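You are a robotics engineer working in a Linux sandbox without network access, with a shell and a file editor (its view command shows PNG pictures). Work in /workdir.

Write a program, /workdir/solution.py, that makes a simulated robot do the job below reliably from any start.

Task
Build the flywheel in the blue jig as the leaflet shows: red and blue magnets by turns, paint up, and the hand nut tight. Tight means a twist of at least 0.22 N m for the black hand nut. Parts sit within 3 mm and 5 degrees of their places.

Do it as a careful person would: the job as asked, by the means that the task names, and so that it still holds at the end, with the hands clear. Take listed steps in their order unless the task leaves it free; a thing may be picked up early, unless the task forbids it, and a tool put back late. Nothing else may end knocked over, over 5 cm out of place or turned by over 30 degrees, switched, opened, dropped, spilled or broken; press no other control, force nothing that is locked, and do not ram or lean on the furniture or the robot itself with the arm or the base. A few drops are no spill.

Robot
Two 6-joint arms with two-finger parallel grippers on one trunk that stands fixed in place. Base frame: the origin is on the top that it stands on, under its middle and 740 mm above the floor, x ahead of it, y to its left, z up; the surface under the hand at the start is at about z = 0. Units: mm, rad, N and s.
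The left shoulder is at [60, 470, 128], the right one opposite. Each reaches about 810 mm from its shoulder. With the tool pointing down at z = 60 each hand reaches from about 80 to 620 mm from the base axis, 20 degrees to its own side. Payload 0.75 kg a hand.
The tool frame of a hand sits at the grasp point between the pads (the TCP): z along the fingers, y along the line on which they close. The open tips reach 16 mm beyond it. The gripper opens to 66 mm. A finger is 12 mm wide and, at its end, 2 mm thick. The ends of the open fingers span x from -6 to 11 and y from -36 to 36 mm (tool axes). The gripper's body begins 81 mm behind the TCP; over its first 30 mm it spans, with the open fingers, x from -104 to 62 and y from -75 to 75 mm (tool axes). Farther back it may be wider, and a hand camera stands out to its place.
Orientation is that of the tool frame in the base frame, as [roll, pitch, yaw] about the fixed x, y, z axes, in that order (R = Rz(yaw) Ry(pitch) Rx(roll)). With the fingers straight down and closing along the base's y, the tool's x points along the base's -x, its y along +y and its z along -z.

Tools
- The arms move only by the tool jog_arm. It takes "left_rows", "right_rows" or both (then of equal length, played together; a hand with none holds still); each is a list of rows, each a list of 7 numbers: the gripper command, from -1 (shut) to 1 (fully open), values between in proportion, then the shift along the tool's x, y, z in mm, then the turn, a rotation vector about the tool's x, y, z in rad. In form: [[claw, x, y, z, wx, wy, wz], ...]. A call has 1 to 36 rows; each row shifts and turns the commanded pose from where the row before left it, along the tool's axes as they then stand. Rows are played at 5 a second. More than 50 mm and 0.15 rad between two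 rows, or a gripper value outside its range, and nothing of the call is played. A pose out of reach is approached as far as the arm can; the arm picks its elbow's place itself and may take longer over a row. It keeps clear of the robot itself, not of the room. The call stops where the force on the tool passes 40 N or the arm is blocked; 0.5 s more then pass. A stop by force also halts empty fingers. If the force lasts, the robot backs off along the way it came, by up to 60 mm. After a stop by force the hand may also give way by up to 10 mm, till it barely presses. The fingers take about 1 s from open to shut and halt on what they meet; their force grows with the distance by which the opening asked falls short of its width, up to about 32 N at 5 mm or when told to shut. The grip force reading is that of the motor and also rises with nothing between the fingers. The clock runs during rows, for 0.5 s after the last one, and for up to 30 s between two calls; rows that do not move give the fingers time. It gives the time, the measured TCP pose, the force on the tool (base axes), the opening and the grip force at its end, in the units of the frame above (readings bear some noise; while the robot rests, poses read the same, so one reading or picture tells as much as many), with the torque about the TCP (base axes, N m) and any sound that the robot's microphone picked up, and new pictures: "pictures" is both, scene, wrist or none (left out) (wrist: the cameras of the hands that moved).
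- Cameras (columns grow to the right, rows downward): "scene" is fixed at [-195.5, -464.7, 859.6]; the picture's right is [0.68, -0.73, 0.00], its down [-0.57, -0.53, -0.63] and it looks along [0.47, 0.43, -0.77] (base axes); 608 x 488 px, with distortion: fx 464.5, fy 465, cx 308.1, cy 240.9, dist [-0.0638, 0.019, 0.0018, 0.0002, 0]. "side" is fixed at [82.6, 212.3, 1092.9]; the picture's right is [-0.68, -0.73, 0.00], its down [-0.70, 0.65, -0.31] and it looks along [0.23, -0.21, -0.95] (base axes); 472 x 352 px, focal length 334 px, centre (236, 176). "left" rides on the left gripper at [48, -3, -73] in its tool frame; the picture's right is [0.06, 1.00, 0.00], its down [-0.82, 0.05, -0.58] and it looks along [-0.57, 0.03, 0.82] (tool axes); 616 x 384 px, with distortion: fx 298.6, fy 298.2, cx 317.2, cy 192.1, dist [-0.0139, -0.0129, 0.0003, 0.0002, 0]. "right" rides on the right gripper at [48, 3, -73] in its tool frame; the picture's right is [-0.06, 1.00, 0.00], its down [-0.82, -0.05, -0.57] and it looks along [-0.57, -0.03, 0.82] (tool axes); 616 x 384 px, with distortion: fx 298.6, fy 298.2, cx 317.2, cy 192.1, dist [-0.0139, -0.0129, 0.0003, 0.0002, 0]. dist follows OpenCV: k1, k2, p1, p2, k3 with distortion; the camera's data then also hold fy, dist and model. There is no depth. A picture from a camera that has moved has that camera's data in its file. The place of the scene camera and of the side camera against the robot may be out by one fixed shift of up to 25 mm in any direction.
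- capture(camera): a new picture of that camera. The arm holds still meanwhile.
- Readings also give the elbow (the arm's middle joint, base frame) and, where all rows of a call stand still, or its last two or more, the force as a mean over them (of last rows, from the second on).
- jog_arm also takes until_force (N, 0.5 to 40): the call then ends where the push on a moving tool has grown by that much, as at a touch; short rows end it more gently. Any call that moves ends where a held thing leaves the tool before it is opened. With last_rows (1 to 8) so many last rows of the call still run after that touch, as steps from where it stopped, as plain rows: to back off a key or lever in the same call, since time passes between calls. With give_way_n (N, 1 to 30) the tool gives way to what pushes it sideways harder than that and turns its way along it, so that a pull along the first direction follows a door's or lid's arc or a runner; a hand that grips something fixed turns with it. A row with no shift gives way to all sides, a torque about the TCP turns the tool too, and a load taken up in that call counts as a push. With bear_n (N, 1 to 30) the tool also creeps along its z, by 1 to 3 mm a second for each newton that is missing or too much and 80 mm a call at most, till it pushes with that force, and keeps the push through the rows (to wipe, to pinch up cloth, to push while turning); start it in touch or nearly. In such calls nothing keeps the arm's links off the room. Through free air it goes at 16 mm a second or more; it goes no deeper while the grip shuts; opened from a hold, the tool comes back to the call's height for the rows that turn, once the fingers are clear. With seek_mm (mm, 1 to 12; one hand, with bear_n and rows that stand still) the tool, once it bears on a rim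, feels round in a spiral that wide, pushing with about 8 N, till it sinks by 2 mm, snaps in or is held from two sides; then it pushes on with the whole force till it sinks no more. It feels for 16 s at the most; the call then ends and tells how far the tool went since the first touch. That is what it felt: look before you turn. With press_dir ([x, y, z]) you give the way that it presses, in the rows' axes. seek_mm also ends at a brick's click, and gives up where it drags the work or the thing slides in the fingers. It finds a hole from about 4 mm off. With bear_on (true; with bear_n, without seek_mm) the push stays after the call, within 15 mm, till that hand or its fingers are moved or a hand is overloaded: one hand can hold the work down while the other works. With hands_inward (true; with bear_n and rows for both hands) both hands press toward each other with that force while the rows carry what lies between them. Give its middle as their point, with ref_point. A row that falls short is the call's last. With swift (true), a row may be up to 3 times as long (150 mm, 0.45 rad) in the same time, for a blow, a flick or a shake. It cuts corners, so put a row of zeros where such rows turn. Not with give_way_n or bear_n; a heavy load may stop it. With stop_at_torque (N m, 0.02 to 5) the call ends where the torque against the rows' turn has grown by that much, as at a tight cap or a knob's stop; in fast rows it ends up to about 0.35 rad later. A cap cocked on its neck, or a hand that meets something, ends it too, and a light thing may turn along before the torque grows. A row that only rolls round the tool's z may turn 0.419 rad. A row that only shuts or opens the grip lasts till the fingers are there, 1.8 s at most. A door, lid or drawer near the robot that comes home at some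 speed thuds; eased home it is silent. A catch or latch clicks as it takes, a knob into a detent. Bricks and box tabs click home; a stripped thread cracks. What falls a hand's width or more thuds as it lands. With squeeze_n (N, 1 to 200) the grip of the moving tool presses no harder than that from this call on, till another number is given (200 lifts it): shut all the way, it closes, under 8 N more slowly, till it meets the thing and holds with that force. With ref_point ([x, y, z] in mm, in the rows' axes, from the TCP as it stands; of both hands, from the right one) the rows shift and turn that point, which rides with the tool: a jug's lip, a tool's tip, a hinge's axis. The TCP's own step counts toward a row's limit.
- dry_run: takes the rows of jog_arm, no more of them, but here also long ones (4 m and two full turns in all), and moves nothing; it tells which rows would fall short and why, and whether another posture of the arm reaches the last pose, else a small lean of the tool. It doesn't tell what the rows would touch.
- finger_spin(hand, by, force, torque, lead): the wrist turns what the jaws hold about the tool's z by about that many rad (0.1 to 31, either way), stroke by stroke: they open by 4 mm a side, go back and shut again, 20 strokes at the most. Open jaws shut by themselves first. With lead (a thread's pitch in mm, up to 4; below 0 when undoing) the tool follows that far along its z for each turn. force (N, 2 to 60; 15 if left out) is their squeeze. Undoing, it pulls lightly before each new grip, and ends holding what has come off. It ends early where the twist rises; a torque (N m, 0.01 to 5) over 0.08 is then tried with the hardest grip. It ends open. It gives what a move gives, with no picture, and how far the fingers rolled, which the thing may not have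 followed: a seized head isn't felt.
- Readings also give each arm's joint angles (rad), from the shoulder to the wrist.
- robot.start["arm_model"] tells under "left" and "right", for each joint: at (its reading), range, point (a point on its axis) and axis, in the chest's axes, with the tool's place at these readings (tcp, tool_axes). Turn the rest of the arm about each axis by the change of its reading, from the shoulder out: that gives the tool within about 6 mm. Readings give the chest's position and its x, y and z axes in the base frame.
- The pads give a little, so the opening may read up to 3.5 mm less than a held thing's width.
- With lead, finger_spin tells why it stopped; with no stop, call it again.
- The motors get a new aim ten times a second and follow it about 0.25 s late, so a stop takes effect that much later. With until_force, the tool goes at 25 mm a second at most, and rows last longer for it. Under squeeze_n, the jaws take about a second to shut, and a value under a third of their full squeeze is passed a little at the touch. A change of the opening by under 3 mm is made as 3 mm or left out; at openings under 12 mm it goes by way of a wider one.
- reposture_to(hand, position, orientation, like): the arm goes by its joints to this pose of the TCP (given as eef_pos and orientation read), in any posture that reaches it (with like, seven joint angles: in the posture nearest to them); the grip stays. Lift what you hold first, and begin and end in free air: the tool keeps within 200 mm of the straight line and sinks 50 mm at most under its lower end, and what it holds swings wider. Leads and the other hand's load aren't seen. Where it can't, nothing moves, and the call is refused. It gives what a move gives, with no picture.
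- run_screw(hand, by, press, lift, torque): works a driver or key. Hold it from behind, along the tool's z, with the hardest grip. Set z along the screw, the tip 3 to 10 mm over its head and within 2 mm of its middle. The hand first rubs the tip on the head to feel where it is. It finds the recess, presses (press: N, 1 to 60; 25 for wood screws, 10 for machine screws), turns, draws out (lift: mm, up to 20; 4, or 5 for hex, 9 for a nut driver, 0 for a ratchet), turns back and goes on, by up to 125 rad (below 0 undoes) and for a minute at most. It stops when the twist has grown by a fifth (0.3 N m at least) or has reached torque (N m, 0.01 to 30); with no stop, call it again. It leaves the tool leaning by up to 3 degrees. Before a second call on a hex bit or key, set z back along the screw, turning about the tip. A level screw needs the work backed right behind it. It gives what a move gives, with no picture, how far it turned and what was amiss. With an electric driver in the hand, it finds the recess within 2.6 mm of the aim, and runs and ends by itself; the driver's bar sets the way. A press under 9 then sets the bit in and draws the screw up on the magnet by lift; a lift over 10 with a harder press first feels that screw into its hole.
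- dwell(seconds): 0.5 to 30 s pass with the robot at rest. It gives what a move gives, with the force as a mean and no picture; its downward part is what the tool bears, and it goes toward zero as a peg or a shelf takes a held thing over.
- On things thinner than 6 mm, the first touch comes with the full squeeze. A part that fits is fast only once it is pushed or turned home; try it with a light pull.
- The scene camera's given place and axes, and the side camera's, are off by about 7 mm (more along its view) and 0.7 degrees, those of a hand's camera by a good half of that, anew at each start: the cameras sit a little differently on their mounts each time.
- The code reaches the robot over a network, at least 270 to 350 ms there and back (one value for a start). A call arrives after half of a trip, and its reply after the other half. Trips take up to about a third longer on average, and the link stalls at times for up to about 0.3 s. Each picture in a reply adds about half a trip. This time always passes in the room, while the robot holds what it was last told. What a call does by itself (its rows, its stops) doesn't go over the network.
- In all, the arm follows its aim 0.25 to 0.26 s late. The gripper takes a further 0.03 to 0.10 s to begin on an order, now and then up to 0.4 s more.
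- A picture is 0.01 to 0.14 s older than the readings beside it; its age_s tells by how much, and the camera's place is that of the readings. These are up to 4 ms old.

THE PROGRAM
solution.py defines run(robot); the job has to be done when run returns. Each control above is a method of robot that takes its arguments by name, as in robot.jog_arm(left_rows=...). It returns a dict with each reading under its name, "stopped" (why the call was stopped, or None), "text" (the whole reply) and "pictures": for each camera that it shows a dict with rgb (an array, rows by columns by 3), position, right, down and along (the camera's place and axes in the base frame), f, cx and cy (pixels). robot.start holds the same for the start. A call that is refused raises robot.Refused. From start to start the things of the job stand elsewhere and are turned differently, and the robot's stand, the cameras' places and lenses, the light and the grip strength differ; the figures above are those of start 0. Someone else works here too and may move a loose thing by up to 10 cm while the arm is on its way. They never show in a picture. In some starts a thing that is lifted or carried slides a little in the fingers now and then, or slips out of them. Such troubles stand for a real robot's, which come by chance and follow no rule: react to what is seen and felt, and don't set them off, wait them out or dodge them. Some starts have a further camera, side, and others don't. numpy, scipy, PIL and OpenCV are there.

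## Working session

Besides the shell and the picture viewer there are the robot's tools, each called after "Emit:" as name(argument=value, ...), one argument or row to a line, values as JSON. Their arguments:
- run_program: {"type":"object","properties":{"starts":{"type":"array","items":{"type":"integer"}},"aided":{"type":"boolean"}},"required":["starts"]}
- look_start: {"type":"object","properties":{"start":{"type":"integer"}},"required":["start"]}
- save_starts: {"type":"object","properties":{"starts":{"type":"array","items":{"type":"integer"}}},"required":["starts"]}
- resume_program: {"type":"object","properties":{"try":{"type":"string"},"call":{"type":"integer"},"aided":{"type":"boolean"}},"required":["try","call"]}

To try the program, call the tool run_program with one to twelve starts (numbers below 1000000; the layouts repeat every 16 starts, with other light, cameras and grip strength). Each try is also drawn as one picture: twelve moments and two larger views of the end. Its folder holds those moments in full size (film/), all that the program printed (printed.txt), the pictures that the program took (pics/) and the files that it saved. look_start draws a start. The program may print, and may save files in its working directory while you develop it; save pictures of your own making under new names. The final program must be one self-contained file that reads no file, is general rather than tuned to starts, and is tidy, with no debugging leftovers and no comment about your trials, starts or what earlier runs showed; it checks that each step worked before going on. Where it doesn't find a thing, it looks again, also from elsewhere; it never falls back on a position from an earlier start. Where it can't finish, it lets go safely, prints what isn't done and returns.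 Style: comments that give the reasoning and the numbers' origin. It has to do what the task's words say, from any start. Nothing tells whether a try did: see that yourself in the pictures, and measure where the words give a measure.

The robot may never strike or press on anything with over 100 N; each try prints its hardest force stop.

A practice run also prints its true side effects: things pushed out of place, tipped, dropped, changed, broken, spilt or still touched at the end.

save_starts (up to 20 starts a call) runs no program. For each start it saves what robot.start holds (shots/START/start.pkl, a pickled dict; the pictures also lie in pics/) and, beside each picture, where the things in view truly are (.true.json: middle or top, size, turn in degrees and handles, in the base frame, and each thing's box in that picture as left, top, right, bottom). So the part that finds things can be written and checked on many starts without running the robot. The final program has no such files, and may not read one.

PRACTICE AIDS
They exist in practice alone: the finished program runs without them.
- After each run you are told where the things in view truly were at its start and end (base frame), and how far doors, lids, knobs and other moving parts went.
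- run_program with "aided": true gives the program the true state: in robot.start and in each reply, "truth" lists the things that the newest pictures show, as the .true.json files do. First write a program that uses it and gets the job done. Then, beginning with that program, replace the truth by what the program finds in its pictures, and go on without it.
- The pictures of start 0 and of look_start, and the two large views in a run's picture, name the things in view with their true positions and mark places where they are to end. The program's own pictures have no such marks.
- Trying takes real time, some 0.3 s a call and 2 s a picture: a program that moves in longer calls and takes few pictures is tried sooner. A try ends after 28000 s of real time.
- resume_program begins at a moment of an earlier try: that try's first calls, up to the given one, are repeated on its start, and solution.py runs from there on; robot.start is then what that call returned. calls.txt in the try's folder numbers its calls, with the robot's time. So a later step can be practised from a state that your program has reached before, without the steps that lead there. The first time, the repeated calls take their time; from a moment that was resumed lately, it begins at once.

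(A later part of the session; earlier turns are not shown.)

```bash
cd /workdir && cat src/e_*.py src/f_*.py
```

```text
# -------------------------------------------------------------------- arms

class Trouble(Exception):
    """Something didn't work out, and may be tried again."""


class Defeat(Exception):
    """There is nothing left to try."""


def read_pose(reply, hand):
    pose = shift(*reply[hand + "_eef_pos"])
    pose[:3, :3] = Rotation.from_euler("xyz", reply[hand + "_orientation"]).as_matrix()
    return pose


class Arm:
    """One arm's readings and commands.

    Each joint is a spring with friction. It sags under the weight on it, and it trails its command by a
    play against the way that it moves, so the commands lead by both. Rows are steps from a commanded pose
    that the robot doesn't tell; a Kalman filter keeps track of it by where the moves end."""

    # Fitted to several hundred moves with and without a load; in rad, or in rad per N m.
    PLAY, PLAY_RATE, DROOP, GIVE, SCATTER = 1e-3 * np.array([
        [2.4, 2.5, 0, 2.5, 4.5, 2.6],  # half the play ...
        [0, 1.4, 1.6, 0, 0, 0],  # ... and how it grows with the torque
        [0, 2.4, 1.8, 0, 0, 0],  # sag under the arm's own weight, which the robot mostly makes up for
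        [17, 4.3, 4, 25, 18, 80],  # sag under a load
        [.8, 1.5, 2.5, .8, 1.8, 1.2]])  # what is left unexplained after a slow move
    SMALLEST = 5e-4  # a joint that is this near its goal (rad) is better left alone
    # A row's limits are 50 mm and 0.15 rad.
    ROW_SHIFT, ROW_TURN = 48, .145

    def __init__(self, hand, reply):
        self.hand, self.asked, self.load = hand, FULL_OPENING, []
        self.read(reply)
        self.start_anew()

    def read(self, reply):
        self.q = solve_joints(self.hand, read_pose(reply, self.hand))
        self.opening = reply[self.hand + "_grip_width"]

    def yielding(self, q):
        """Each joint's sag and half its play."""
        own, load = weight_torques(self.hand, q), weight_torques(self.hand, q, self.load)
        return self.DROOP * own + self.GIVE * load, self.PLAY + self.PLAY_RATE * abs(own + load)

    def start_anew(self):
        """At the start and after a stop, all that is known is that each joint rests within its play."""
        sag, play = self.yielding(self.q)
        J = jacobian(self.hand, self.q) * (play + 2e-3)
        self.sent, self.doubt = forward(self.hand, self.q - sag), J @ J.T

    def timed(self, path, pace):
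        """The path's joints row by row, at up to `pace` mm a row. The arm slows for corners, which it
        would else cut, and comes to rest gently so that it doesn't run on."""
        poses = forward(self.hand, path)
        steps = difference(poses[:-1], poses[1:])
        # Turns of the tool and of the arm's heavy joints count as lengths, too.
        lengths = np.max([norm(steps[:, :3]), 340 * norm(steps[:, 3:]), 250 * abs(np.diff(path, axis=0))[:, :3].max(1)], 0)
        way, moving = np.r_[0, np.cumsum(lengths)], norm(steps[:, :3]) > .05
        directions = unit(steps[moving, :3])
        corners = way[:-1][moving][1:][(directions[1:] * directions[:-1]).sum(1) < .7]
        along = np.linspace(0, way[-1] + 1e-6, 200)
        squares = [25 + 30 * along, 4 + 10 * along[::-1], *(64 + 30 * abs(along - corner) for corner in corners)]
        times = np.cumsum(along[1] / np.minimum(np.sqrt(np.min(squares, 0)), pace))
        at = np.interp(np.linspace(times[0], times[-1], int(times[-1]) + 2), times, along)
        return np.array([np.interp(at, way, joint) for joint in path.T]).T

    def steps(self, path, pace):
        """The rows' shifts and turns that take the joints' readings along the path. The first row only takes
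        up the play. A joint that needn't move is held in the middle of its play, where it exerts no force."""
        targets = self.timed(np.vstack([self.q, path]), pace)
        away = abs(targets - self.q) > self.SMALLEST
        targets = np.where(away.any(0), targets, self.q)
        self.before, self.way = self.q, np.sign(targets - self.q)[away.argmax(0), range(6)]
        commands = [solve_joints(self.hand, self.sent)]
        for before, target, sag, play in zip([self.q, *targets], targets, *self.yielding(targets)):
            self.way = np.clip(self.way + (target - before) / self.SMALLEST, -1, 1)
            command = target - sag + self.way * play
            command[2] = max(command[2], ELBOW_OFFSET + .05)
            step = difference(*forward(self.hand, np.array([commands[-1], command])))
            pieces = int(1.05 * max(norm(step[:3]) / self.ROW_SHIFT, norm(step[3:]) / self.ROW_TURN)) + 1
            commands += list(np.linspace(commands[-1], command, pieces + 1)[1:])
        poses = np.vstack([[self.sent], forward(self.hand, np.array(commands[1:]))])
        self.goal = targets[-1]  #DEV
        # A turn that the command is out by becomes a shift over the way, and the model errs anew in a new posture.
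        lever, J = np.eye(6), jacobian(self.hand, targets[-1]) * self.SCATTER
        lever[:3, 3:] = np.cross(poses[-1, :3, 3] - poses[0, :3, 3], np.eye(3))
        self.doubt = lever @ self.doubt @ lever.T + J @ J.T * min(.1 + 2 * abs(targets - self.q).max(), 1)
        self.sent = poses[-1]
        return difference(np.eye(4), inverse(poses[:-1]) @ poses[1:])

    def learn(self, pace):
        """Takes in where a move ended that touched nothing. Only a joint at the end of its play tells
        anything, and after a fast move it may have run on."""
        moved = self.q - self.before
        way = np.where(self.way == 0, np.sign(moved) * (abs(moved) > 2 * self.SMALLEST), self.way)
        sag, play = self.yielding(self.q)
        scatter = self.SCATTER * (1 + pace / 40) + .03 * (1 - abs(way))
        H = np.linalg.inv(jacobian(self.hand, self.q))
        gain = self.doubt @ H.T @ np.linalg.inv(H @ self.doubt @ H.T + np.diag(scatter ** 2))
        self.sent = nudged(self.sent, gain @ (self.q - sag + way * play - solve_joints(self.hand, self.sent)))
        self.doubt = self.doubt - gain @ H @ self.doubt


class View:
    """A hand camera's picture with the readings that go with it."""

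    def __init__(self, calibration, arm, data):
        self.calibration, self.hand, self.q, self.opening = calibration, arm.hand, arm.q, arm.opening
        self.data, self.picture = data, Picture(data)
        self.mount = calibration.mount(self.hand)
        for corners in finger_hulls(self.opening):
            self.picture.cover(apply(inverse(self.mount), corners))
        self.update()

    def update(self):
        """Places the camera by the calibration as it now stands."""
        self.tool = self.calibration.tool(self.hand, self.q)
        self.picture.pose = self.tool @ self.calibration.mount(self.hand)
        return self

    def sighting(self, members, screens=()):
        return Sighting(self.picture, self.picture.pose, members, screens)

    def in_hand(self, shape, screens):
        screens = [(finger_shape(self.opening), np.eye(4))] + [(s, inverse(self.tool) @ pose) for s, pose in screens]
        return Sighting(self.picture, self.mount, shape, screens, held=True)

    def share(self, shape, pose):
        """How much of the shape's edges would lie in the free part of the picture."""
        return self.picture.sees(apply(pose, shape.edges[:, :3])).mean()

    def doubt(self, point, name=None):
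        """How far off the calibration may put a thing seen at this point."""
        return self.calibration.doubt(self.hand, self.q, apply(inverse(self.picture.pose), point), name)


class Rig:
    """The robot, moved in true poses."""

    def __init__(self, robot):
        self.robot, start = robot, robot.start
        self.arms = {hand: Arm(hand, start) for hand in SIDE}
        self.calibration = Calibration({hand: inverse(read_pose(start, hand)) @ Picture(start["pictures"][hand]).pose
                                        for hand in SIDE})
        self.view = None

    def place_camera(self, hand, data):
        """Finds where the camera sits from the open fingers in its picture; it is most off along its view."""
        mount = self.calibration.nominal[hand]
        sighting = Sighting(Picture(data), mount, finger_shape(self.arms[hand].opening), held=True)
        found = sighting.search([shift(*mount[:3, 2] * k) for k in range(-24, 25, 2)], 14, keep=3)
        fit = max((sighting.refine(pose, spread(6, 6, .5, .5), np.eye(4), COARSE[2:]) for _, pose in found),
                  key=lambda f: f.support)
        if fit.support > .8:
            self.calibration.add_fingers(hand, sighting, fit)
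            self.calibration.solve(3)
        return fit.support > .8

    def tool(self, hand):
        return self.calibration.tool(hand, self.arms[hand].q)

    def take_in(self, hand, reply):
        for arm in self.arms.values():
            arm.read(reply)
        if hand in (reply.get("pictures") or {}):
            if self.view:
                self.view.picture.forget()
            self.view = View(self.calibration, self.arms[hand], reply["pictures"][hand])

    def rows(self, hand, steps):
        """These steps as rows, with the grip as last asked for."""
        grip = np.clip(2 * self.arms[hand].asked / FULL_OPENING - 1, -1, 1)
        return np.c_[np.full(len(steps), grip), steps].tolist()

    def send(self, hand, rows, look=False):
        """Plays the rows."""
        for first in range(0, len(rows), 36):
            shown = {"pictures": "wrist"} if look and first + 36 >= len(rows) else {}
            try:
                reply = self.robot.jog_arm(**{hand + "_rows": rows[first:first + 36]}, **shown)
            except self.robot.Refused as refusal:
                self.arms[hand].start_anew()
                raise Trouble(f"a move was refused: {refusal}") from None
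            self.take_in(hand, reply)
            if reply["stopped"]:
                self.arms[hand].start_anew()
                raise Trouble(f"the arm stopped: {reply['stopped']}")

    def follow(self, hand, path, pace, opening=None, look=False, touching=False):
        """Moves along a path of joint readings. `touching`: the hand or its load may meet something."""
        arm = self.arms[hand]
        arm.asked = arm.asked if opening is None else opening
        # The arm follows 0.25 s late and a picture is up to 0.14 s old, so give both a row to come to rest.
        rows = self.rows(hand, np.vstack([arm.steps(path, pace), np.zeros((int(look), 6))]))
        self.send(hand, rows, look)
        log("    move", len(rows), "miss", pose_text(difference(forward(hand, arm.goal), forward(hand, arm.q))), "dq", ((arm.q - arm.goal) * 1e3).round(1), "way", arm.way.round(1), "w", arm.opening, level=2)  #DEV
        if not touching:
            arm.learn(pace)

    def straight(self, hand, poses, pace, **options):
        """Moves the tool in straight lines through these poses."""
        poses = [self.tool(hand), *np.reshape(poses, (-1, 4, 4))]
        tools = [nudged(a, difference(a, b) * k / 6) for a, b in zip(poses, poses[1:]) for k in range(1, 7)]
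        path = self.calibration.joints(hand, np.array(tools))
        if joint_margin(path[-1]) < -.05 or abs(np.diff(path, axis=0)).max() > 1:
            raise Trouble("a pose is out of reach")
        self.follow(hand, path, pace, **options)

    def grip(self, hand, opening, look=False, relax=False):
        """Moves the fingers alone and returns the opening that they come to. With `relax` the arm first
        stops bearing and pushing, so that it doesn't spring away when they open."""
        arm, rows = self.arms[hand], []
        if relax:
            arm.load = []
            rows = self.rows(hand, arm.steps(arm.q, 1))
        arm.asked = opening
        self.send(hand, rows + self.rows(hand, np.zeros((1, 6))), look)
        return arm.opening

    def look(self, hand):
        self.grip(hand, self.arms[hand].asked, look=True)
        return self.view

    def spin(self, hand, **options):
        reply = self.robot.finger_spin(hand=hand, **options)
        self.take_in(hand, reply)
        self.arms[hand].start_anew()
        self.arms[hand].asked = self.arms[hand].opening
        return reply


# ------------------------------------------------------------------- parts

def turns(n, period=2 * np.pi):
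    return rot(2, np.arange(n) * period / n)


@dataclass
class Hold:
    """A way to grip: the point between the pads and the closing line's azimuths, in the part's frame;
    the width there, and how far below that point the tips reach."""
    point: tuple
    width: float
    dip: float
    azimuths: tuple = (0, 180)
    round_axis: bool = False  # the point goes round with the azimuth
    seats: bool = True  # the part can be set in with this hold
    cost: float = 0.
    spins: bool = False  # the part has to sit on the tool's own axis


@dataclass(eq=False)
class Kind:
    """A sort of part. The heights are those over its seat."""
    name: str
    shape: Shape
    tint: str  # the colour to search for, if it has one
    symmetry: int  # how many turns make it look and fit the same
    holds: list
    mass: float  # kg, from the arm's sag
    hover: float  # the part and the fingers are clear of everything
    entry: float  # it meets its tight fit
    drop: float = 0.  # it is let go
    tumbled: tuple = ()  # the ways it can lie, other than upright
    mark: np.ndarray = None  # the few edges that tell its sixths of a turn apart

    def looks(self, step, attitude=None):
        """Poses about the vertical through its middle that cover the ways it can look, `step` mm apart at its rim."""
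        symmetry = self.symmetry if attitude is None else 1
        count = 1 if symmetry == ROUND else int(np.clip(2 * np.pi / symmetry * self.shape.radius / step, 3, 72))
        attitude = np.eye(4) if attitude is None else attitude
        lowest = apply(attitude, self.shape.corners)[:, 2].min()
        return turns(count, 2 * np.pi / symmetry) @ shift(*-apply(attitude, self.shape.middle)[:2], -lowest) @ attitude

    def turned(self, sighting, pose):
        """The pose turned by the sixths that put the part's mark where the picture shows it."""
        if self.mark is None:
            return pose
        sighting = copy(sighting)
        sighting.members = [(self.shape.marked(self.mark), np.eye(4))]
        log("     marks", np.array([sighting.slide(p, .1)[0] for p in pose @ turns(6)]), level=2)  #DEV
        return max(pose @ turns(6), key=lambda turned: sighting.slide(turned, .1)[0])


ROUND, ALL_ROUND, NOTCHES = 24, range(0, 360, 15), range(30, 360, 60)


def wall_holds(radius, z, width, dip, azimuths=ALL_ROUND):
    """Holds on a ring's wall, with the camera on either side."""
    return [Hold((radius * s, 0, z), width, dip, tuple(a + 90 - 90 * s for a in azimuths), round_axis=True) for s in (1, -1)]


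def magnet_kind(colour):
    # The outer finger can't enter the cup, so a magnet is held by its top and falls the last half of its height.
    return Kind(colour + " magnet", magnet_shape(colour), colour, 1,
                [Hold((0, 0, 20.5), 6.2, 3.5), Hold((.3, 0, 14), 32.7, 5, (90, 270), seats=False, cost=1)],
                mass=.03, hover=42, entry=28.5, drop=13, tumbled=tuple(rot(1, np.array([90, -90, 180]) * DEG)))


KINDS = {kind.name: kind for kind in (
    Kind("cup", CUP, "brass", 2, wall_holds(53.85, 17, 3.3, 7), mass=.57, hover=66, entry=5, mark=PIN_HOLES),
    Kind("cage", CAGE, "green", 8, wall_holds(43.6, 22, 2, 3.5, range(0, 360, 45)), mass=.02, hover=45, entry=30, drop=5),
    Kind("bar", BAR, "orange", 2, [Hold((x, 0, 7), 24, 4, (90, 270), cost=abs(x) / 15) for x in (0, -20, 20)],
         mass=.08, hover=36, entry=23.5),
    magnet_kind("red"), magnet_kind("blue"),
    Kind("hub", HUB, "grey", 1, [Hold((0, 0, 16), 31, 6, ALL_ROUND)], mass=.22, hover=60, entry=23, mark=KEYWAY),
    Kind("nut", NUT, "black", 6, [Hold((0, 0, 17), 34.5, 8, NOTCHES, spins=True), Hold((0, 0, 17), 34.5, 7, NOTCHES, seats=False)],
         mass=.03, hover=25, entry=11.5, drop=10),
    Kind("liner", LINER, None, ROUND, wall_holds(43.75, 15.2, 7.4, 2.5), mass=.02, hover=32, entry=14.5, drop=4),
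    Kind("rivet", RIVET, None, ROUND, [Hold((0, 0, 19.3), 11, 4.5, ALL_ROUND)], mass=.01, hover=34, entry=17, drop=4,
         tumbled=tuple(rot(1, np.array([80, 180]) * DEG))))}


@dataclass(eq=False)
class Part:
    """`pose` is in the base frame for a loose part, in the jig's for a seated one, and in the tool's for a held one."""
    kind: Kind
    pose: np.ndarray
    likeness: float = 1.
    tries: int = 0
    hold: Hold = None  # while it is held
    seat: np.ndarray = None  # where the leaflet has it, once it is set in
    checked: bool = False  # it has been seen to sit there

    def middle(self):
        return apply(self.pose, self.kind.shape.middle)

    def corners(self):
        return apply(self.pose, self.kind.shape.corners)


@dataclass
class Step:
    """A step of the leaflet: a kind of part, its seats in the jig's frame, and the part that guides them."""
    name: str
    seats: np.ndarray
    guide: str = None


POCKETS = turns(8) @ shift(POCKET_RADIUS, 0, DISC_TOP + 5.5)
STEPS = [
    Step("cup", shift(z=[DISC_TOP])),
    Step("hub", shift(z=[DISC_TOP + 4])),
    # Opposite holes come first, as two rivets then line up the rest.
    Step("rivet", rot(2, np.array([90, 270, 30, 210, 150, 330]) * DEG) @ shift(27, 0, DISC_TOP - 8), "hub"),
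    Step("cage", shift(z=[DISC_TOP + 4]), "cup"),
    Step("red magnet", POCKETS[0::2], "cage"),
    Step("blue magnet", POCKETS[1::2], "cage"),
    Step("liner", shift(z=[DISC_TOP + 15.5]), "cage"),
    Step("bar", shift(z=[DISC_TOP + 31.5]) @ rot(2, 90 * DEG)),
    Step("nut", shift(z=[DISC_TOP + 43.5]))]
```

```bash
cd /workdir && cat src/g_*.py src/h_*.py
```

```text
# ------------------------------------------------------------------- bench

def post(radius, height):
    return Shape([tube(0, radius, 0, height)], [arc(radius, z, step=radius / 3) for z in (0, height)])


# The robot's own feet, and the pole in its middle.
ROBOT_PARTS = [(post(52, 110), np.eye(4)), (post(35, 500), np.eye(4))] + [
    (shape, shift(*at[:2])) for at in SHOULDER.values() for shape in (post(108, 14), post(72, 130))]
# The parts lie within this box round the jig. Beyond it are the wall and other people's benches.
AREA = np.array([[-330, -540], [390, 500]])
WALLS = Shape([block(415, 999, -999, 999, 0, 999), block(250, 999, -999, -640, 0, 400)])


def peaks(image, least):
    """Pixel positions of the local maxima over `least`, highest first."""
    rows, columns = np.nonzero((image >= cv2.dilate(image, np.ones((7, 7)))) & (image > least))
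    return np.c_[columns, rows][np.argsort(-image[rows, columns])]


def blobs(picture, evidence, radius, least=25):
    """Where the evidence gathers in patches the size of a thing with this radius (mm), on the table."""
    scale = picture.focal[0] / norm(picture.ground(picture.centre, 0) - picture.pose[:3, 3]).clip(120, 1200)
    step = int(1 + radius * scale / 12)
    small = cv2.resize(evidence, None, fx=1 / step, fy=1 / step, interpolation=cv2.INTER_AREA).astype(np.float32)
    return (peaks(cv2.GaussianBlur(small, (0, 0), .6 * radius * scale / step), least) + .5) * step - .5


class Bench:
    """Where everything is, as far as it has been seen."""

    def __init__(self, calibration):
        self.calibration = calibration
        self.fixtures = {}  # shapes by name; the calibration keeps their places
        self.leaflet = None
        self.loose, self.seated = [], []
        self.mistaken = []  # parts that a closer look didn't bear out

    def jig(self):
        return self.calibration.place("jig")

    def assembly(self, but=None):
        return [(JIG, np.eye(4))] + [(part.kind.shape, part.pose) for part in self.seated if part is not but]

    def racks(self):
        return [(shape, self.calibration.place(name)) for name, shape in self.fixtures.items() if name != "jig"]

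    def furniture(self):
        """What never holds a part. Until the leaflet is found it is taken to stand as near as it can."""
        if "jig" not in self.fixtures:
            return ROBOT_PARTS
        return ROBOT_PARTS + [(LEAFLET, self.jig() @ shift(190) if self.leaflet is None else self.leaflet)]

    def obstacles(self, but=None):
        found = self.furniture() + self.racks() + [(p.kind.shape, p.pose) for p in self.loose if p is not but]
        if "jig" in self.fixtures:
            found += [(shape, self.jig() @ pose) for shape, pose in self.assembly(but) + [(WALLS, np.eye(4))]]
        return found

    def screens(self, point, but=None):
        """What may hide a thing at this point."""
        return [(shape, pose) for shape, pose in self.obstacles(but)
                if norm(apply(pose, shape.middle) - point) < shape.radius + 50 and shape is not WALLS]

    def hidden(self, points, eye, but=None):
        """Which of the points something hides from the eye."""
        hidden = np.zeros(len(points), bool)
        for shape, pose in self.obstacles(but):
            back = inverse(pose)
            hidden |= shape.hides(apply(back, points), apply(back, eye))
        return hidden

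    def holds(self, point):
        local = apply(inverse(self.jig()), point)[:2]
        return (AREA[0] < local).all() and (local < AREA[1]).all()

    def floors(self, point, margin=7):
        """The heights at which a part could stand near this point. The racks' slots are as deep as their flanges are high."""
        outside = min((shape.distance(apply(inverse(pose), point) * (1, 1, 0) + UP) for shape, pose in self.racks()), default=99)
        within = any((abs(apply(inverse(pose), point)[:2]) < shape.corners[:, :2].max(0) - margin).all() for shape, pose in self.racks())
        return [0.] * (not within) + [FLANGE_TOP] * int(outside < margin)

    def sight(self, view, name, screens=()):
        """Fits a fixed thing, the jig with all that is in it, where the calibration expects it."""
        shape, pose = self.fixtures[name], self.calibration.place(name)
        sighting = view.update().sighting(self.assembly() if name == "jig" else shape, screens)
        doubt = 2 * view.doubt(apply(pose, shape.middle), name) + spread(1, .7, .2, .3)
        rough = doubt[2] > 5
        poses = [shift(z=h * doubt[2]) @ pose @ rot(2, a * doubt[5]) for h, a in grid(*[(-.7, 0, .7) if rough else [0]] * 2)]
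        fits = [sighting.refine(start, doubt, pose, COARSE if rough else FINE)
                for _, start in sighting.search(poses, 1.3 * norm(doubt[:2 + rough]), keep=2)]
        return sighting, max(fits, key=lambda fit: fit.support)

    def measure(self, view, name):
        """Takes a fixed thing into the calibration if it shows well in the view."""
        if view.update().share(self.fixtures[name], self.calibration.place(name)) < .4:
            return False
        sighting, fit = self.sight(view, name)
        log("  measure", name, view.hand, "%.2f %.2f" % (fit.support, fit.seen))  #DEV
        if fit.support < .6 or fit.seen < .4:
            return False
        self.calibration.add(view.hand, view.q, sighting, fit, name)
        self.calibration.solve(2)
        return True

    def spot_jig(self, picture):
        """The jig's pose in a picture from any camera, as (support, pose). Of the two ways
        round that it looks alike, it stands with its key toward the worker."""
        sighting, best = Sighting(picture, picture.pose, JIG), (0, None)
        for uv in blobs(picture, picture.colour("blue") * picture.free, 80)[:4]:
            point = picture.ground(uv, PLATE_TOP)
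            pose = sighting.search(shift(*point[:2]) @ rot(2, -np.pi / 2) @ turns(30, np.pi), 80)[0][1]
            fit = sighting.refine(pose, spread(20, 20, 3, 4), tolerances=COARSE)
            if fit.seen > .55 and fit.support > best[0] and 100 < point[0] < 550 and abs(point[1]) < 400:
                best = fit.support, shift(*fit.pose[:2, 3]) @ rot(2, heading(fit.pose))
        picture.forget()
        return best

    def add_fixture(self, name, shape, pose):
        self.fixtures[name] = shape
        self.calibration.add_place(name, pose)

    def find_leaflet(self, views):
        """The leaflet stands somewhere behind the jig, facing the worker."""
        middle, found = self.jig() @ shift(220), []
        poses = [middle @ shift(0, y) @ rot(2, a * DEG) for y, a in grid([-70, 0, 70], range(-10, 11, 2))]
        for view in views:
            if view.update().share(LEAFLET, middle) > .3:
                sighting = view.sighting(LEAFLET)
                likeness, pose = sighting.search(poses, 60)[0]
                found.append((likeness, sighting.refine(pose, spread(10, 1, .3, 2), tolerances=COARSE).pose))
                view.picture.forget()
        likeness, pose = max(found, key=lambda f: f[0], default=(0, None))
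        if likeness > .3:
            self.leaflet = pose

    def find_rack(self, views, name, shape):
        """The racks are cream and screwed down square to the jig."""
        found = []
        for view in views:
            picture, sighting = view.update().picture, view.sighting(shape)
            for uv in blobs(picture, picture.colour("cream") * self.unexplained(view), shape.radius * .7, 15)[:3]:
                point = picture.ground(uv, RACK_TOP)
                if self.holds(point) and all(rack.distance(apply(inverse(at), point)) > 10 for rack, at in self.racks()):
                    likeness, pose = sighting.search([shift(*point[:2]) @ rot(2, heading(self.jig()))], 60)[0]
                    fit = sighting.refine(pose, spread(3, 2, .5, 2))
                    found.append((likeness * fit.support * (fit.seen > .55), fit.pose))
            picture.forget()
        mark, pose = max(found, key=lambda f: f[0], default=(0, None))
        if mark > .3:
            self.add_fixture(name, shape, pose)

    def unexplained(self, view):
        """The pixels that show neither the fingers nor anything known."""
        picture, mask = view.picture, view.picture.free.copy()
        to_camera = inverse(picture.pose)
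        for shape, pose in self.furniture() + [(JIG, self.jig())] + [(p.kind.shape, p.pose) for p in self.loose]:
            picture.cover(apply(to_camera @ pose, shape.corners), mask, 3)
        for shape, pose in self.assembly()[1:]:
            picture.cover(apply(to_camera @ self.jig() @ pose, shape.corners), mask, 3)
        return mask

    def clutter(self, view):
        """How surely each pixel lies among edges of all directions that no rack accounts for."""
        picture, mask = view.picture, self.unexplained(view)
        for shape, pose in self.racks():
            sighting = view.sighting(shape)
            for screw in shape.screws:
                picture.cover(apply(sighting.to_camera @ pose, arc(4.5, screw[2], *screw[:2])[:, :3]), mask, 1)
            uv, normals = sighting.drawn(pose, sighting.edges(pose))
            for ends in (uv[:, None] + normals[:, None, ::-1] * [[-4, 4], [4, -4]])[picture.inside(uv)]:
                cv2.polylines(mask, [ends.round().astype(np.int32)], False, 0, 4)
        mask = cv2.erode(mask, np.ones((3, 3)))
        # Grain gives weak edges everywhere; only what stands out of it counts.
        pairs = [cv2.subtract(np.maximum(*picture.edge_maps[k:k + 2]), 70) * mask for k in range(0, DIRECTIONS, 2)]
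        near = np.sort([cv2.GaussianBlur(cv2.dilate(pair, np.ones((5, 5))), (0, 0), 3) for pair in pairs], 0)
        return (near[0] // 2 + near[1] // 2) * mask

    def hints(self, view, kind):
        """Places at which this view may show a part of the kind."""
        picture, shape = view.picture, kind.shape
        evidence = picture.colour(kind.tint) * self.unexplained(view) if kind.tint else self.clutter(view)
        radius = norm(shape.corners[:, :2]).max()
        points = [picture.ground(uv, shape.middle[2]) for uv in blobs(picture, evidence, radius, 8 if radius > 40 else 20)[:10]]
        return [p for p in points if self.holds(p) and norm(p - picture.pose[:3, 3]) < 520]

    def standings(self, kind, point, attitude):
        """Poses that cover the ways a part may look at this point, upright or in that attitude."""
        return [shift(*point[:2], z) @ turn for z in self.floors(point) for turn in kind.looks(5, attitude)]

    def scan(self, views, kind, wanted, thorough=False):
        """Takes up to `wanted` more parts of the kind from these views into the list of loose ones. A find is
        judged by all the views that have a free sight of it, since stains and shadows fit in few."""
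        shape, found = kind.shape, []
        for view in views:
            for point in self.hints(view.update(), kind):
                sighting = view.sighting(shape, self.screens(point))
                found += [sighting.search(self.standings(kind, point, attitude), .6 * shape.radius + 4)[0] + (view,)
                          for attitude in (None, *kind.tumbled * thorough)]
            view.picture.forget()
        judged = []
        for likeness, pose, source in sorted(found, key=lambda f: -f[0]):
            point = apply(pose, shape.middle)
            done = judged + [part for part in self.mistaken if part.kind is kind and part.likeness > likeness - .1]
            if likeness < .12 or any(norm(part.middle() - point) < .6 * shape.radius + 4 for part in done):
                continue
            screens, marks = self.screens(point), [.3]
            for view in views:
                sighting = view.sighting(shape, screens)
                near = norm(point - sighting.eye) < 520
                if view is source or near and view.share(shape, pose) > .9 and len(sighting.edges(pose)) > 15:
                    marks.append(sighting.slide(pose, 3 + 2 * norm((view.doubt(point) + source.doubt(point))[:3]))[0])
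            judged.append(Part(kind, pose, (np.mean(marks) + likeness) / 2))
        judged = [part for part in sorted(judged, key=lambda p: -p.likeness) if part.likeness > .22][:wanted]
        self.loose += judged
        for view in views:
            view.picture.forget()
        return judged


# ---------------------------------------------------------------- planning

SLACK = .07  # the hand may lean 4 degrees more than meant, so what is far from the tips needs more room
LONGEST_REACH = 594.  # of the wrist from the shoulder, with the elbow still a little bent
RELEASE = 4.  # how far the fingers open to let go; less than 3 mm isn't carried out
VIEW_RAY = np.array([-np.sin(22 * DEG), 0, np.cos(22 * DEG)])  # the middle of what the fingers leave free


def swept_points(opening, held=None):
    """Points of the hand and of what it holds, each with the room that it needs."""
    points = hand_points(opening)
    points = np.c_[points, SLACK * (TIP - points[:, 2])]
    return points if held is None else np.vstack([points, np.c_[held.corners(), np.zeros(len(held.corners()))][::2]])


def clearance(tools, points, obstacles, table=0., enough=20):
    """For each pose of the tool, how near these points of it come to the table or an obstacle."""
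    world, slack = apply(tools, points[:, :3]), points[:, 3] + np.zeros((len(tools), 1))
    room, low, high = world[..., 2] - table, world.min((0, 1)), world.max((0, 1))
    for shape, pose in obstacles:
        middle, bound = apply(pose, shape.middle), shape.bound + enough
        if norm(np.clip(middle, low, high) - middle) < bound:
            near = world[..., 2] < apply(pose, shape.corners)[:, 2].max() + enough + slack if bound < 1e3 else room < 1e4
            near[near] = norm(world[near] - middle) < bound + slack[near]
            room[near] = np.minimum(room[near], shape.distance(apply(inverse(pose), world[near])))
    return (room - slack).min(-1)


def lean_cost(tools):
    return ((np.pi - tilt(tools)) / (25 * DEG)) ** 2


def shoulder_load(hand, kind, poses):
    return 9.81e-3 * kind.mass * norm((poses[..., :3, 3] - SHOULDER[hand])[..., :2])


def room_cost(room, least=.4, wanted=4.5):
    return np.where(room < least, np.inf, 3 * np.clip(1 - room / wanted, 0, 1) ** 2)


def cheapest(costs, extra, batch=60, budget=900):
    """The index with the least sum of `costs` and `extra(indices)`, and that sum. `extra` is slow
    and never negative, so it is asked only about those that can still win by a margin."""
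    order, best = np.argsort(costs), (None, np.inf)
    for first in range(0, len(order), batch):
        some = order[first:first + batch]
        some = some[costs[some] < best[1] - .1]
        if not len(some) or first > budget and best[0] is not None:
            break
        totals = costs[some] + extra(some)
        if totals.min() < best[1]:
            best = some[totals.argmin()], totals.min()
    return best


def hold_poses(hold, part, pitches):
    """The tool's poses for a hold, at each pitch about each of its closing lines that lies about level."""
    turned = part.pose @ rot(2, np.array(hold.azimuths) * DEG)
    turned = turned[abs(turned[:, 2, 0]) < max(.15, abs(turned[:, 2, 0]).min() + .01)]
    points = apply(turned, hold.point) if hold.round_axis else apply(part.pose, hold.point) + np.zeros((len(turned), 1))
    y = turned[:, :3, 0]
    z = unit(y * y[:, 2:] - UP)
    level = shift(*points.T)
    level[:, :3, :3] = np.stack([np.cross(y, z), y, z], -1)
    if hold.spins:
        return level @ shift(z=hold.dip - TIP)
    # The lowest corner of the pad lies `dip` under the point, though above the part's floor, and the
    # point is midway across the pad at its height.
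    dip = np.clip(points[:, 2] - part.corners()[:, 2].min() - .8, 1, hold.dip)[:, None]
    c, s = np.cos(pitches), np.sin(pitches)
    corner = np.where(s > 0, PAD_FAR, PAD_NEAR)
    near = dip / (c + NEAR_SLOPE * s)
    far = dip / (c - FAR_SLOPE * s)
    across = np.minimum(dip / (abs(s) + 1e-9), PAD_NEAR - PAD_FAR)  # along the tip's edge, then up the other side
    near = np.where(s > 0, near * (1 - across * abs(s) / dip), near)
    far = np.where(s > 0, far, far * (1 - across * abs(s) / dip))
    x = corner + np.where(s > 0, across, -across) / 2 + (NEAR_SLOPE * near - FAR_SLOPE * far) / 2
    return (level[:, None] @ rot(1, pitches) @ shift(-x, 0, (near + far) / 2 - TIP)).reshape(-1, 4, 4)


@dataclass
class Plan:
    """How a part is taken and where it is put."""
    hand: str
    hold: Hold
    grip: np.ndarray  # the tool's pose in the part's frame
    opening: float
    goal: int  # which of the poses asked for
    cost: float
    spot: np.ndarray = None  # where it is stood on the table, if it doesn't go straight to its seat


class Planner:
    def __init__(self, calibration, bench):
        self.calibration, self.bench = calibration, bench

    def posture_cost(self, hand, tools, rises=(0, 40), burden=0.):
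        """Near its limits an arm follows badly, and a strongly turned wrist is the least well calibrated.
        The shoulder stalls at about 12 N m, of which `burden` comes from the load."""
        q = self.calibration.joints(hand, shift(z=np.array(rises))[:, None] @ tools)
        margin = joint_margin(q).min(0)
        folded = np.clip(1 - to_polar(q[0])[:, 1] / 200, 0, 1)
        strain = np.maximum(weight_torques(hand, q[0])[:, 1] + burden - 10, 0) / 1.6
        return np.where((margin < .06) | (strain > 1), np.inf, 3 * np.clip(1 - margin / .4, 0, 1) ** 2 + 8 * folded ** 2
                        + 3 * strain ** 2 + .5 * (q[0, :, 5] / np.pi) ** 2 + .3 * q[0, :, 3] ** 2)

    def grips(self, hand, part, seating):
        """The ways in which the hand can take the part, as (cost, hold, opening, tool in the part's frame).
        Of those that the part's symmetry makes the same, only the best is kept."""
        if part.hold:
            return [(0, part.hold, part.hold.width, inverse(part.pose))] * (part.hold.seats or not seating)
        upright, burden = tilt(part.pose) < 20 * DEG, shoulder_load(hand, part.kind, part.pose)
        pitches = (np.arange(-40, 41, 10) if upright else np.arange(-50, 51, 4)) * DEG
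        obstacles, found = self.bench.obstacles(but=part) + [(part.kind.shape, part.pose)], {}
        for number, hold in enumerate(part.kind.holds):
            tools = hold_poses(hold, part, pitches)
            slope = abs(tools[:, 2, 1])
            costs = hold.cost + lean_cost(tools) + 6 * slope + self.posture_cost(hand, tools, burden=burden)
            costs[slope > .75] = np.inf
            tools, costs = tools[costs < np.inf], costs[costs < np.inf]
            if not len(tools) or seating and not hold.seats:
                continue
            grips = inverse(part.pose) @ tools
            azimuths = np.arctan2(grips[:, 1, 1], grips[:, 0, 1]) + .01
            keys = np.c_[azimuths % (2 * np.pi / part.kind.symmetry) // .26, np.arctan2(grips[:, 2, 0], -grips[:, 2, 2]) // .06 + .5]
            for gap in (5, 2.5):
                # The tips may come right down to the table; the soft arm takes no harm from a touch.
                rooms = clearance(tools, swept_points(hold.width + 2 * gap), obstacles, table=-3)
                for key, cost, grip in zip(keys, costs + room_cost(rooms), grips):
                    if cost < found.get((number, *key), (np.inf,))[0]:
                        found[(number, *key)] = cost, hold, hold.width + 2 * gap, grip
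                tight = rooms < 2
                tools, costs, keys, grips = tools[tight], costs[tight], keys[tight], grips[tight]
                if not tight.any():
                    break
        return list(found.values())

    def plan(self, hand, part, goals, goal_costs, seating):
        """The best way for the hand to bring the part into one of these poses, or None."""
        grips = self.grips(hand, part, seating)
        if not grips:
            return None
        tools = (goals @ np.array([g[3] for g in grips])[:, None]).reshape(-1, 4, 4)
        costs = (np.array([g[0] for g in grips])[:, None] + goal_costs).ravel() + lean_cost(tools)
        worth = np.argsort(costs)[:6000]
        worth = worth[tilt(tools[worth]) > np.pi - 52 * DEG]
        if not len(worth):
            return None
        burdens = shoulder_load(hand, part.kind, goals)[worth % len(goals)]
        costs = costs[worth] + self.posture_cost(hand, tools[worth], burden=burdens)
        obstacles = self.bench.obstacles(but=part)

        def tightness(some):
            widths = np.array([grips[i // len(goals)][1].width for i in worth[some]])
            rooms = np.zeros(len(some))
            for width in set(widths):
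                same = widths == width
                rooms[same] = clearance(tools[worth[some[same]]], swept_points(width + RELEASE), obstacles, table=-3)
            return room_cost(rooms)

        best, cost = cheapest(costs, tightness)
        if best is not None:
            _, hold, opening, grip = grips[worth[best] // len(goals)]
            return Plan(hand, hold, grip, opening, worth[best] % len(goals), cost)

    def free_spots(self, hands, radius, but=None):
        """Places on the table, the best first, with room for a part and in easy reach of these hands."""
        jig = self.bench.jig()
        spots = apply(jig, grid(range(-240, 200, 15), range(-400, 460, 15), [1]))
        rooms = clearance(shift(*spots.T), np.zeros((1, 4)), self.bench.obstacles(but), table=-1e3, enough=radius + 60)
        reach = np.array([norm(spots - SHOULDER[hand] * (1, 1, 0)) for hand in hands])
        costs = (norm(spots - jig[:3, 3]) / 400 + 3 * np.clip(1 - (rooms - radius) / 60, 0, 1) ** 2
                 + (np.clip(abs(reach - 380) - 90, 0, None) ** 2).sum(0) / 50 ** 2)
        costs[rooms < radius + 9] = np.inf
        chosen = []
        for i in np.argsort(costs)[:400]:
            if costs[i] < np.inf and all(norm(spots[i] - spot) > 40 for spot in chosen):
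                chosen.append(spots[i] - UP)
        return chosen[:8]

    def camera_poses(self, hand, point, distances, yaws, pitches):
        """Tool poses that show the point in the free part of the picture, and their distances."""
        distance, yaw, pitch = grid(distances, yaws, pitches).T
        target = self.calibration.mount(hand)[:3, 3] + distance[:, None] * VIEW_RAY
        return shift(*point) @ downward(yaw, pitch) @ shift(*-target.T), distance

    def view_pose(self, hand, point, distance, like, but=None):
        """A pose from which to see the point from about that far, turned as nearly as may be like `like`."""
        tools, distances = self.camera_poses(hand, point, distance * np.array([1, 1.25, 1.6, 2.1, 2.7]),
                                             np.arange(0, 360, 15) * DEG, np.arange(-20, 61, 10) * DEG)
        costs = (self.posture_cost(hand, tools, [0]) + 5 * np.log(distances / distance)
                 + 2 * norm(difference(like, tools)[:, 3:]) + lean_cost(tools) / 4)
        obstacles = self.bench.obstacles(but)

        def blocked(some):
            eyes = apply(tools[some], self.calibration.mount(hand)[:3, 3])
            hidden = [self.bench.hidden(point[None], eye, but)[0] for eye in eyes]
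            return room_cost(clearance(tools[some], swept_points(FULL_OPENING), obstacles, table=15), 8, 20) + 3 * np.array(hidden)

        best = cheapest(costs, blocked, batch=8)[0]
        return None if best is None else tools[best]

    def lookouts(self, hand, height):
        """Poses all over the hand's reach from which to search the table."""
        bearing, r, yaw, pitch = grid(np.arange(-100, 101, 14) * DEG, range(140, 600, 65),
                                      np.array([-80, -40, 0, 40, 80]) * DEG, np.array([-22, 5]) * DEG).T
        tools = shift(*SHOULDER[hand][:2], height) @ rot(2, bearing) @ shift(r) @ downward(yaw, pitch)
        tools = tools[self.posture_cost(hand, tools, [0]) < 2]
        return tools[clearance(tools, swept_points(FULL_OPENING), self.bench.obstacles()) > 15]

    def raised(self, hand, tool, points, level):
        """Joints along a straight rise that takes all the points above `level`; at full stretch the wrist draws in."""
        rise = max(0, level - apply(tool, points[:, :3])[:, 2].min())
        tools = shift(z=np.linspace(0, rise, 5)) @ tool
        wrists = tools[:, :3, 3] - HAND_LENGTH * tool[:3, 2] - SHOULDER[hand]
        excess = norm(wrists[:, :2]) - np.sqrt(np.maximum(max(LONGEST_REACH, norm(wrists[0])) ** 2 - wrists[:, 2] ** 2, 0))
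        tools[:, :2, 3] -= unit(wrists[:, :2]) * np.maximum(excess, 0)[:, None]
        return self.calibration.joints(hand, tools)

    def route(self, hand, start, goal, points):
        """Joints along a way from one pose to the other: up, across as low as is clear, and down.
        The lowest level passes over any part that hasn't been seen; low is best for one that slips."""
        obstacles, best = [(shape.filled, pose) for shape, pose in self.bench.obstacles()], (-np.inf, None)
        for level in (48, 80, 102, 140, 200, 290):
            up, down = (self.raised(hand, tool, points, level) for tool in (start, goal))
            ends = to_polar(np.array([up[-1], down[-1]]))
            along = np.linspace(0, 1, 5 + int(abs(ends[1] - ends[0]) @ (500, 1, 1, 50, 100, 50) / 16))[:, None]
            for pull in (0, 90, 200):
                polar = ends[0] + along * (ends[1] - ends[0])
                polar[:, 1] -= np.minimum(pull, np.maximum(polar[:, 1] - 180, 0)) * np.minimum(np.sin(np.pi * along[:, 0]) * 1.5, 1)
                across = from_polar(polar)
                rooms = clearance(self.calibration.tool(hand, across), points, obstacles, table=24)
                # Beside a tall thing, no level gives more room than the ends have.
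                lack = min(12, rooms[[0, -1]].min() - 1 if level > 100 else 12) - rooms.min()
                if joint_margin(across).min() < min(0, joint_margin(across[[0, -1]]).min()) - .01:
                    continue
                if lack < 0 < rooms.min():
                    return np.vstack([up, across, down[::-1]])
                if rooms.min() > best[0] + 1:
                    best = rooms.min(), np.vstack([up, across, down[::-1]])
        if best[0] < 1:
            raise Trouble("there is no clear way")
        return best[1]
```

```bash
cd /workdir && sed -n 1,290p src/i_*.py
```

```text
# --------------------------------------------------------------------- job

# Paces in mm a row: an empty hand, a laden one, near things, and into a fit.
BRISK, LADEN, NEAR, GENTLE = 46, 32, 14, 6
# Where a part is tried, aside of where its fit seems to be (mm): the fits' mouths catch it from about 1 mm off.
PECKS = [(0, 0), (0, 0), (1.2, 0), (-1.2, 0), (0, 1.2), (0, -1.2)]


class Worker:
    """Moves and looks with one arm at a time, while the other waits out of the way."""

    def __init__(self, robot):
        self.robot, self.rig = robot, Rig(robot)
        self.bench = Bench(self.rig.calibration)
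        self.planner = Planner(self.rig.calibration, self.bench)
        self.hand, self.held, self.parked = "left", None, set()

    @property
    def arm(self):
        return self.rig.arms[self.hand]

    def tool(self):
        return self.rig.tool(self.hand)

    def move(self, poses, pace, **options):
        self.rig.straight(self.hand, poses, pace, **options)

    def travel(self, goal, opening=None, look=False):
        points = swept_points(max(self.arm.opening, opening or 0), self.held)
        path = self.planner.route(self.hand, self.tool(), goal, points)
        self.parked.discard(self.hand)
        self.rig.follow(self.hand, path, LADEN if self.held else BRISK, opening, look)

    def park(self):
        """Before its own shoulder a hand is beyond the other's reach."""
        if self.hand not in self.parked:
            self.travel(shift(*SHOULDER[self.hand][:2]) @ shift(240, 0, 200) @ downward(0, 0), FULL_OPENING)
            self.parked.add(self.hand)

    def use(self, hand):
        if hand != self.hand:
            self.park()
            self.hand = hand

    def look_at(self, point, distance, like=None, but=None):
        tool = self.planner.view_pose(self.hand, point, distance, self.tool() if like is None else like, but)
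        if tool is None:
            raise Trouble("there is no place to look from")
        self.travel(tool, FULL_OPENING, look=True)
        return self.rig.view

    def sweep(self, hand, points, weights, height, least):
        """Yields views of the table, each time the one that shows most of the weighted points for the way
        to it, till none shows `least`. What has been seen loses its weight."""
        self.use(hand)
        picture, tools = self.rig.look(hand).picture, self.planner.lookouts(hand, height)
        cameras = tools @ self.rig.calibration.mount(hand)
        local = apply(inverse(cameras), points)
        uv = picture.pixels(local)
        # A rivet can be made out from up to 130 mm farther than straight below the camera.
        shown = (picture.inside(uv, 20) & (sample(cv2.erode(picture.free, np.ones((25, 25))), uv) > 0)
                 & (norm(local) < height + 200) & (local[..., 2] > 0))
        joints = self.rig.calibration.joints(hand, tools)
        while True:
            gains = shown @ weights
            best = (gains / (1.5 + (abs(joints - self.arm.q) * (2, 2, 2, 1, 1, 1)).max(1))).argmax()
            if gains[best] < least:
                return
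            try:
                self.travel(tools[best], FULL_OPENING, look=True)
                weights[shown[best]] *= .5 * self.bench.hidden(points[shown[best]], cameras[best, :3, 3]) + .03
                yield self.rig.view
            except Trouble:
                pass
            shown[best] = False


class Surveyor(Worker):
    """Finds the jig, calibrates the arms on it and finds the parts."""

    def find_jig(self):
        pictures = self.robot.start["pictures"]
        for hand in SIDE:
            if not self.rig.place_camera(hand, pictures[hand]):
                self.use(hand)
                self.park()
                self.rig.place_camera(hand, self.rig.look(hand).data)
        fixed = [name for name in ("scene", "side") if name in pictures]
        support, pose = max((self.bench.spot_jig(Picture(pictures[name])) for name in fixed), key=lambda f: f[0])
        if support < .6:
            for hand in SIDE:
                self.use(hand)
                self.park()
            support, pose = max((self.bench.spot_jig(Picture(self.robot.capture(camera=name)["pictures"][name]))
                                 for name in fixed), key=lambda f: f[0])
        if support < .5:
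            raise Trouble("the jig wasn't found")
        self.bench.add_fixture("jig", JIG, pose)

    def calibrate(self, hand, turns_and_pitches):
        """Views of the jig with the wrist turned and pitched in several ways tell the joints' errors apart."""
        self.use(hand)
        views, good = [], 0
        for turn, pitch in np.array(turns_and_pitches) * DEG:
            middle = apply(self.bench.jig(), JIG.middle)
            bearing = np.arctan2(*(middle - SHOULDER[hand])[1::-1])
            views.append(self.look_at(middle, 210, downward(bearing + turn, pitch)))
            good += self.bench.measure(views[-1], "jig")
        if good < 2:
            raise Trouble(f"the {hand} arm couldn't be calibrated")
        return views

    def table_points(self):
        points = apply(self.bench.jig(), grid(*(np.arange(*ends, 30) for ends in AREA.T), [10]))
        return points[clearance(shift(*points.T), np.zeros((1, 4)), self.bench.furniture(), -50) > 0]

    def survey(self):
        bench = self.bench
        self.find_jig()
        views = self.calibrate("right", [(0, -5), (50, 25), (110, 0), (-40, 20), (-100, 0)])
        for aside in (0, -90, 90):
            if bench.leaflet is None:
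                views.append(self.look_at(apply(bench.jig(), (185, aside, 20)), 300, downward(0, 25 * DEG)))
                bench.find_leaflet(views[-1:])
        points = self.table_points()
        weights = np.ones(len(points))
        for hand in ("right", "left"):
            if hand == "left":
                views += self.calibrate("left", [(0, 0), (-60, 10), (60, 10)])
            for view in self.sweep(hand, points, weights, 170, 9):
                bench.measure(view, "jig")
                views.append(view)
            if hand == "right":
                for name, shape in (("magnet rack", MAGNET_RACK), ("rivet rack", RIVET_RACK)):
                    bench.find_rack(views, name, shape)
                    for view in views if name in bench.fixtures else ():
                        bench.measure(view, name)
                        view.picture.forget()
        self.rig.calibration.fix("jig")
        log("survey", len(views), "views; jig", pose_text(bench.jig()), [(n, pose_text(inverse(bench.jig()) @ p)) for n, p in zip("mr", [p for _, p in bench.racks()])], "leaflet", None if bench.leaflet is None else pose_text(inverse(bench.jig()) @ bench.leaflet))  #DEV
        for kind in KINDS.values():
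            bench.scan(views, kind, sum(len(step.seats) for step in STEPS if step.name == kind.name))
        log_parts(self)  #DEV
        dev_examine_all(self)  #DEV

    def search(self, kind, near, radius):
        """Searches the table within about that radius of a point for one more part of the kind."""
        points = self.table_points()
        weights = np.exp(-.5 * (norm(points - near) / radius) ** 4)
        hands = sorted(SIDE, key=lambda hand: norm(SHOULDER[hand] - near) - 200 * (hand == self.hand))
        for hand in hands:
            if weights.sum() > 6:
                for view in self.sweep(hand, points, weights, 130, 1.5):
                    for part in self.bench.scan([view], kind, 1, thorough=True):
                        log("  found", kind.name, "%.2f" % part.likeness, pose_text(part.pose))  #DEV
                        return True
        return False

    def refit(self, view, part, poses, reach, turn):
        """The best fit of a loose part from these poses. Far from the jig the calibration may be out by
        some mm in height, which the apparent size of all but the smallest parts shows."""
        shape = part.kind.shape
        sighting = view.update().sighting(shape, self.bench.screens(part.middle(), part))
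        pose = sighting.search(poses, reach)[0][1]
        large = shape.radius > 30
        poses = [shift(z=z) @ pose for z in ((-3, 0, 3) if large else (0,))]
        fit = sighting.best(poses, 4, spread(2, 2 if large else 1, 1, turn))
        if turn > 2:
            fit.pose = part.kind.turned(sighting, fit.pose)
        log("   fit", part.kind.name, "%.2f %.2f %.2f" % (fit.likeness, fit.support, fit.seen), pose_text(fit.pose), pose_text(difference(part.pose, fit.pose, shape.middle)))  #DEV
        snap("fit " + part.kind.name, sighting, fit.pose)  #DEV
        return fit

    def examine(self, view, part):
        """Fits a loose part anew in a close view; returns whether it is there."""
        kind, fits = part.kind, []
        for attitude in (None, *kind.tumbled):
            poses = self.bench.standings(kind, part.middle(), attitude) + [part.pose] * (attitude is None)
            fits.append(self.refit(view, part, poses, 14 + .2 * kind.shape.radius, 6))
            if fits[-1].likeness * fits[-1].support > .45:
                break
        fit = max(fits, key=lambda f: f.likeness * f.support)
        if fit.likeness * fit.support < .22:
            return False
        part.pose, part.likeness = fit.pose, 1 + fit.likeness
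        return True


class Handler(Surveyor):
    """Takes parts up and puts them down."""

    def feel(self, first=False):
        """Measures the held part in the newest picture. It may have slid, or swung about the pads. But what
        lies behind it has edges too, so only a clearly better fit counts as a change."""
        held, shape = self.held, self.held.kind.shape
        sighting = self.rig.view.update().in_hand(shape, self.bench.screens(apply(self.tool(), held.middle())))
        loose = np.array([1, .3, 1, 4 * DEG, 3 * DEG, 3 * DEG])
        fit = sighting.refine(held.pose, loose if first else loose / 2, self.gripped, COARSE[3:])
        changed = first
        if first or fit.support < held.likeness - .1:
            pads, large = shift(PAD_MIDDLE, 0, TIP - 3), shape.radius > 30
            angles = grid(range(-12, 13, 4), (-6, -3, 0, 3, 6) if large else [0])
            if fit.support < .4:
                angles = np.vstack([angles, grid([*range(-80, -12, 6), *range(18, 81, 6)], [0])])
            other = sighting.best([pads @ rot(1, a) @ rot(0, b) @ inverse(pads) @ held.pose for a, b in angles * DEG], 4, loose)
            log("    searched %.2f vs %.2f" % (other.support, fit.support), level=2)  #DEV
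            if other.support > fit.support + (.06 if large else .18):
                fit, changed = other, True
        log("   feel %.2f %.2f" % (fit.support, fit.seen), pose_text(difference(held.pose, fit.pose, shape.middle)), "*" * changed)  #DEV
        snap("feel " + held.kind.name, sighting, fit.pose)  #DEV
        if fit.support > .35:
            held.pose = fit.pose
            if changed:
                self.gripped, held.likeness = fit.pose, fit.support

    def pick(self, part, plan):
        kind = part.kind
        grasp = part.pose @ plan.grip
        tips = apply(grasp, hand_points(plan.opening))[:, 2].min()
        rise = part.corners()[:, 2].max() + 10 - tips
        self.travel(shift(z=rise) @ grasp, plan.opening, look=True)
        fit = self.refit(self.rig.view, part, [part.pose], 5, 2)
        if fit.likeness * fit.support < .15:
            raise Trouble(f"the {kind.name} has gone")
        part.pose = fit.pose
        grasp = part.pose @ plan.grip
        self.move([shift(z=rise - 4) @ grasp, grasp], NEAR)
        miss = difference(self.tool(), grasp, (0, 0, TIP))[:3]
        if norm(miss) > 4:
            raise Trouble("the fingers met something")
        if norm(miss) > 1.3:
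            self.move(grasp, NEAR)
        before = self.tool()  #DEV
        width = self.rig.grip(self.hand, 0)
        log("   grip %.1f of %.1f" % (width, plan.hold.width), "off", pose_text(difference(np.eye(4), inverse(grasp) @ before, (0, 0, TIP))), "moved", pose_text(difference(np.eye(4), inverse(before) @ self.tool(), (0, 0, TIP))))  #DEV
        # The pads give, so the opening may read up to 3.5 mm short.
        if not max(plan.hold.width - 4, .8) < width < plan.hold.width + 3:
            raise Trouble(f"the fingers didn't close on the {kind.name}")
        # The pads centre the part along their closing line.
        in_hand = inverse(self.tool()) @ part.pose
        in_hand = shift(y=(inverse(plan.grip) - in_hand)[1] @ np.r_[plan.grip[:3, 3], 1]) @ in_hand
        self.bench.loose.remove(part)
        self.held, self.gripped = Part(kind, in_hand, tries=part.tries, hold=plan.hold), in_hand
        self.arm.load = [(5, self.held.middle(), kind.mass)]
        self.move(shift(z=28) @ self.tool(), NEAR, look=True)
        self.feel(first=True)

    def withdraw(self):
        """Rises straight up till the hand, with its fingers open, and its load are over all that is near."""
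        tool, points = self.tool(), swept_points(FULL_OPENING, self.held)
        tops = [apply(pose, shape.corners)[:, 2].max() for shape, pose in self.bench.obstacles()
                if shape.distance(apply(inverse(pose), tool[:3, 3] * (1, 1, 0) + UP)) < 40]
        level = min(max(tops, default=0), STUD_TOP + 15) + 12
        self.rig.follow(self.hand, self.planner.raised(self.hand, tool, points, max(level, 40)), NEAR)

    def release(self):
        opening, self.held = self.held.hold.width + RELEASE + .5, None
        self.rig.grip(self.hand, opening, relax=True)
        self.withdraw()

    def aim(self, pose):
        """The tool's pose that puts the held part there."""
        return pose @ inverse(self.held.pose)

    def put_down(self, pose):
        held = self.held
        self.travel(self.aim(shift(z=15) @ pose), look=True)
        self.feel()
        # Aiming a little too low makes sure that the part stands before it is let go.
        self.move([self.aim(shift(z=z) @ pose) for z in (8, -2)], GENTLE, touching=True)
        log("   put down", pose_text(difference(pose, self.tool() @ held.pose)))  #DEV
        self.bench.loose.append(Part(held.kind, shift(*(self.tool() @ held.pose - pose)[:2, 3]) @ pose, 2, held.tries))
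        self.release()

    def lay_down(self):
        """Puts the held part on a free place as it hangs in the fingers."""
        held = self.held
        for spot in self.planner.free_spots([self.hand], held.kind.shape.bound + 15):
            bearing = np.arctan2(*(spot - SHOULDER[self.hand])[1::-1])
            pose = downward(bearing, 0) @ held.pose
            points = np.vstack([apply(pose, held.kind.shape.corners), apply(downward(bearing, 0), hand_points(0))])
            return self.put_down(shift(*(spot - apply(pose, held.kind.shape.middle))[:2], 1 - points[:, 2].min()) @ pose)
        raise Defeat(f"there is no room to put the {held.kind.name} down")


class Builder(Handler):
    """Follows the leaflet."""
```

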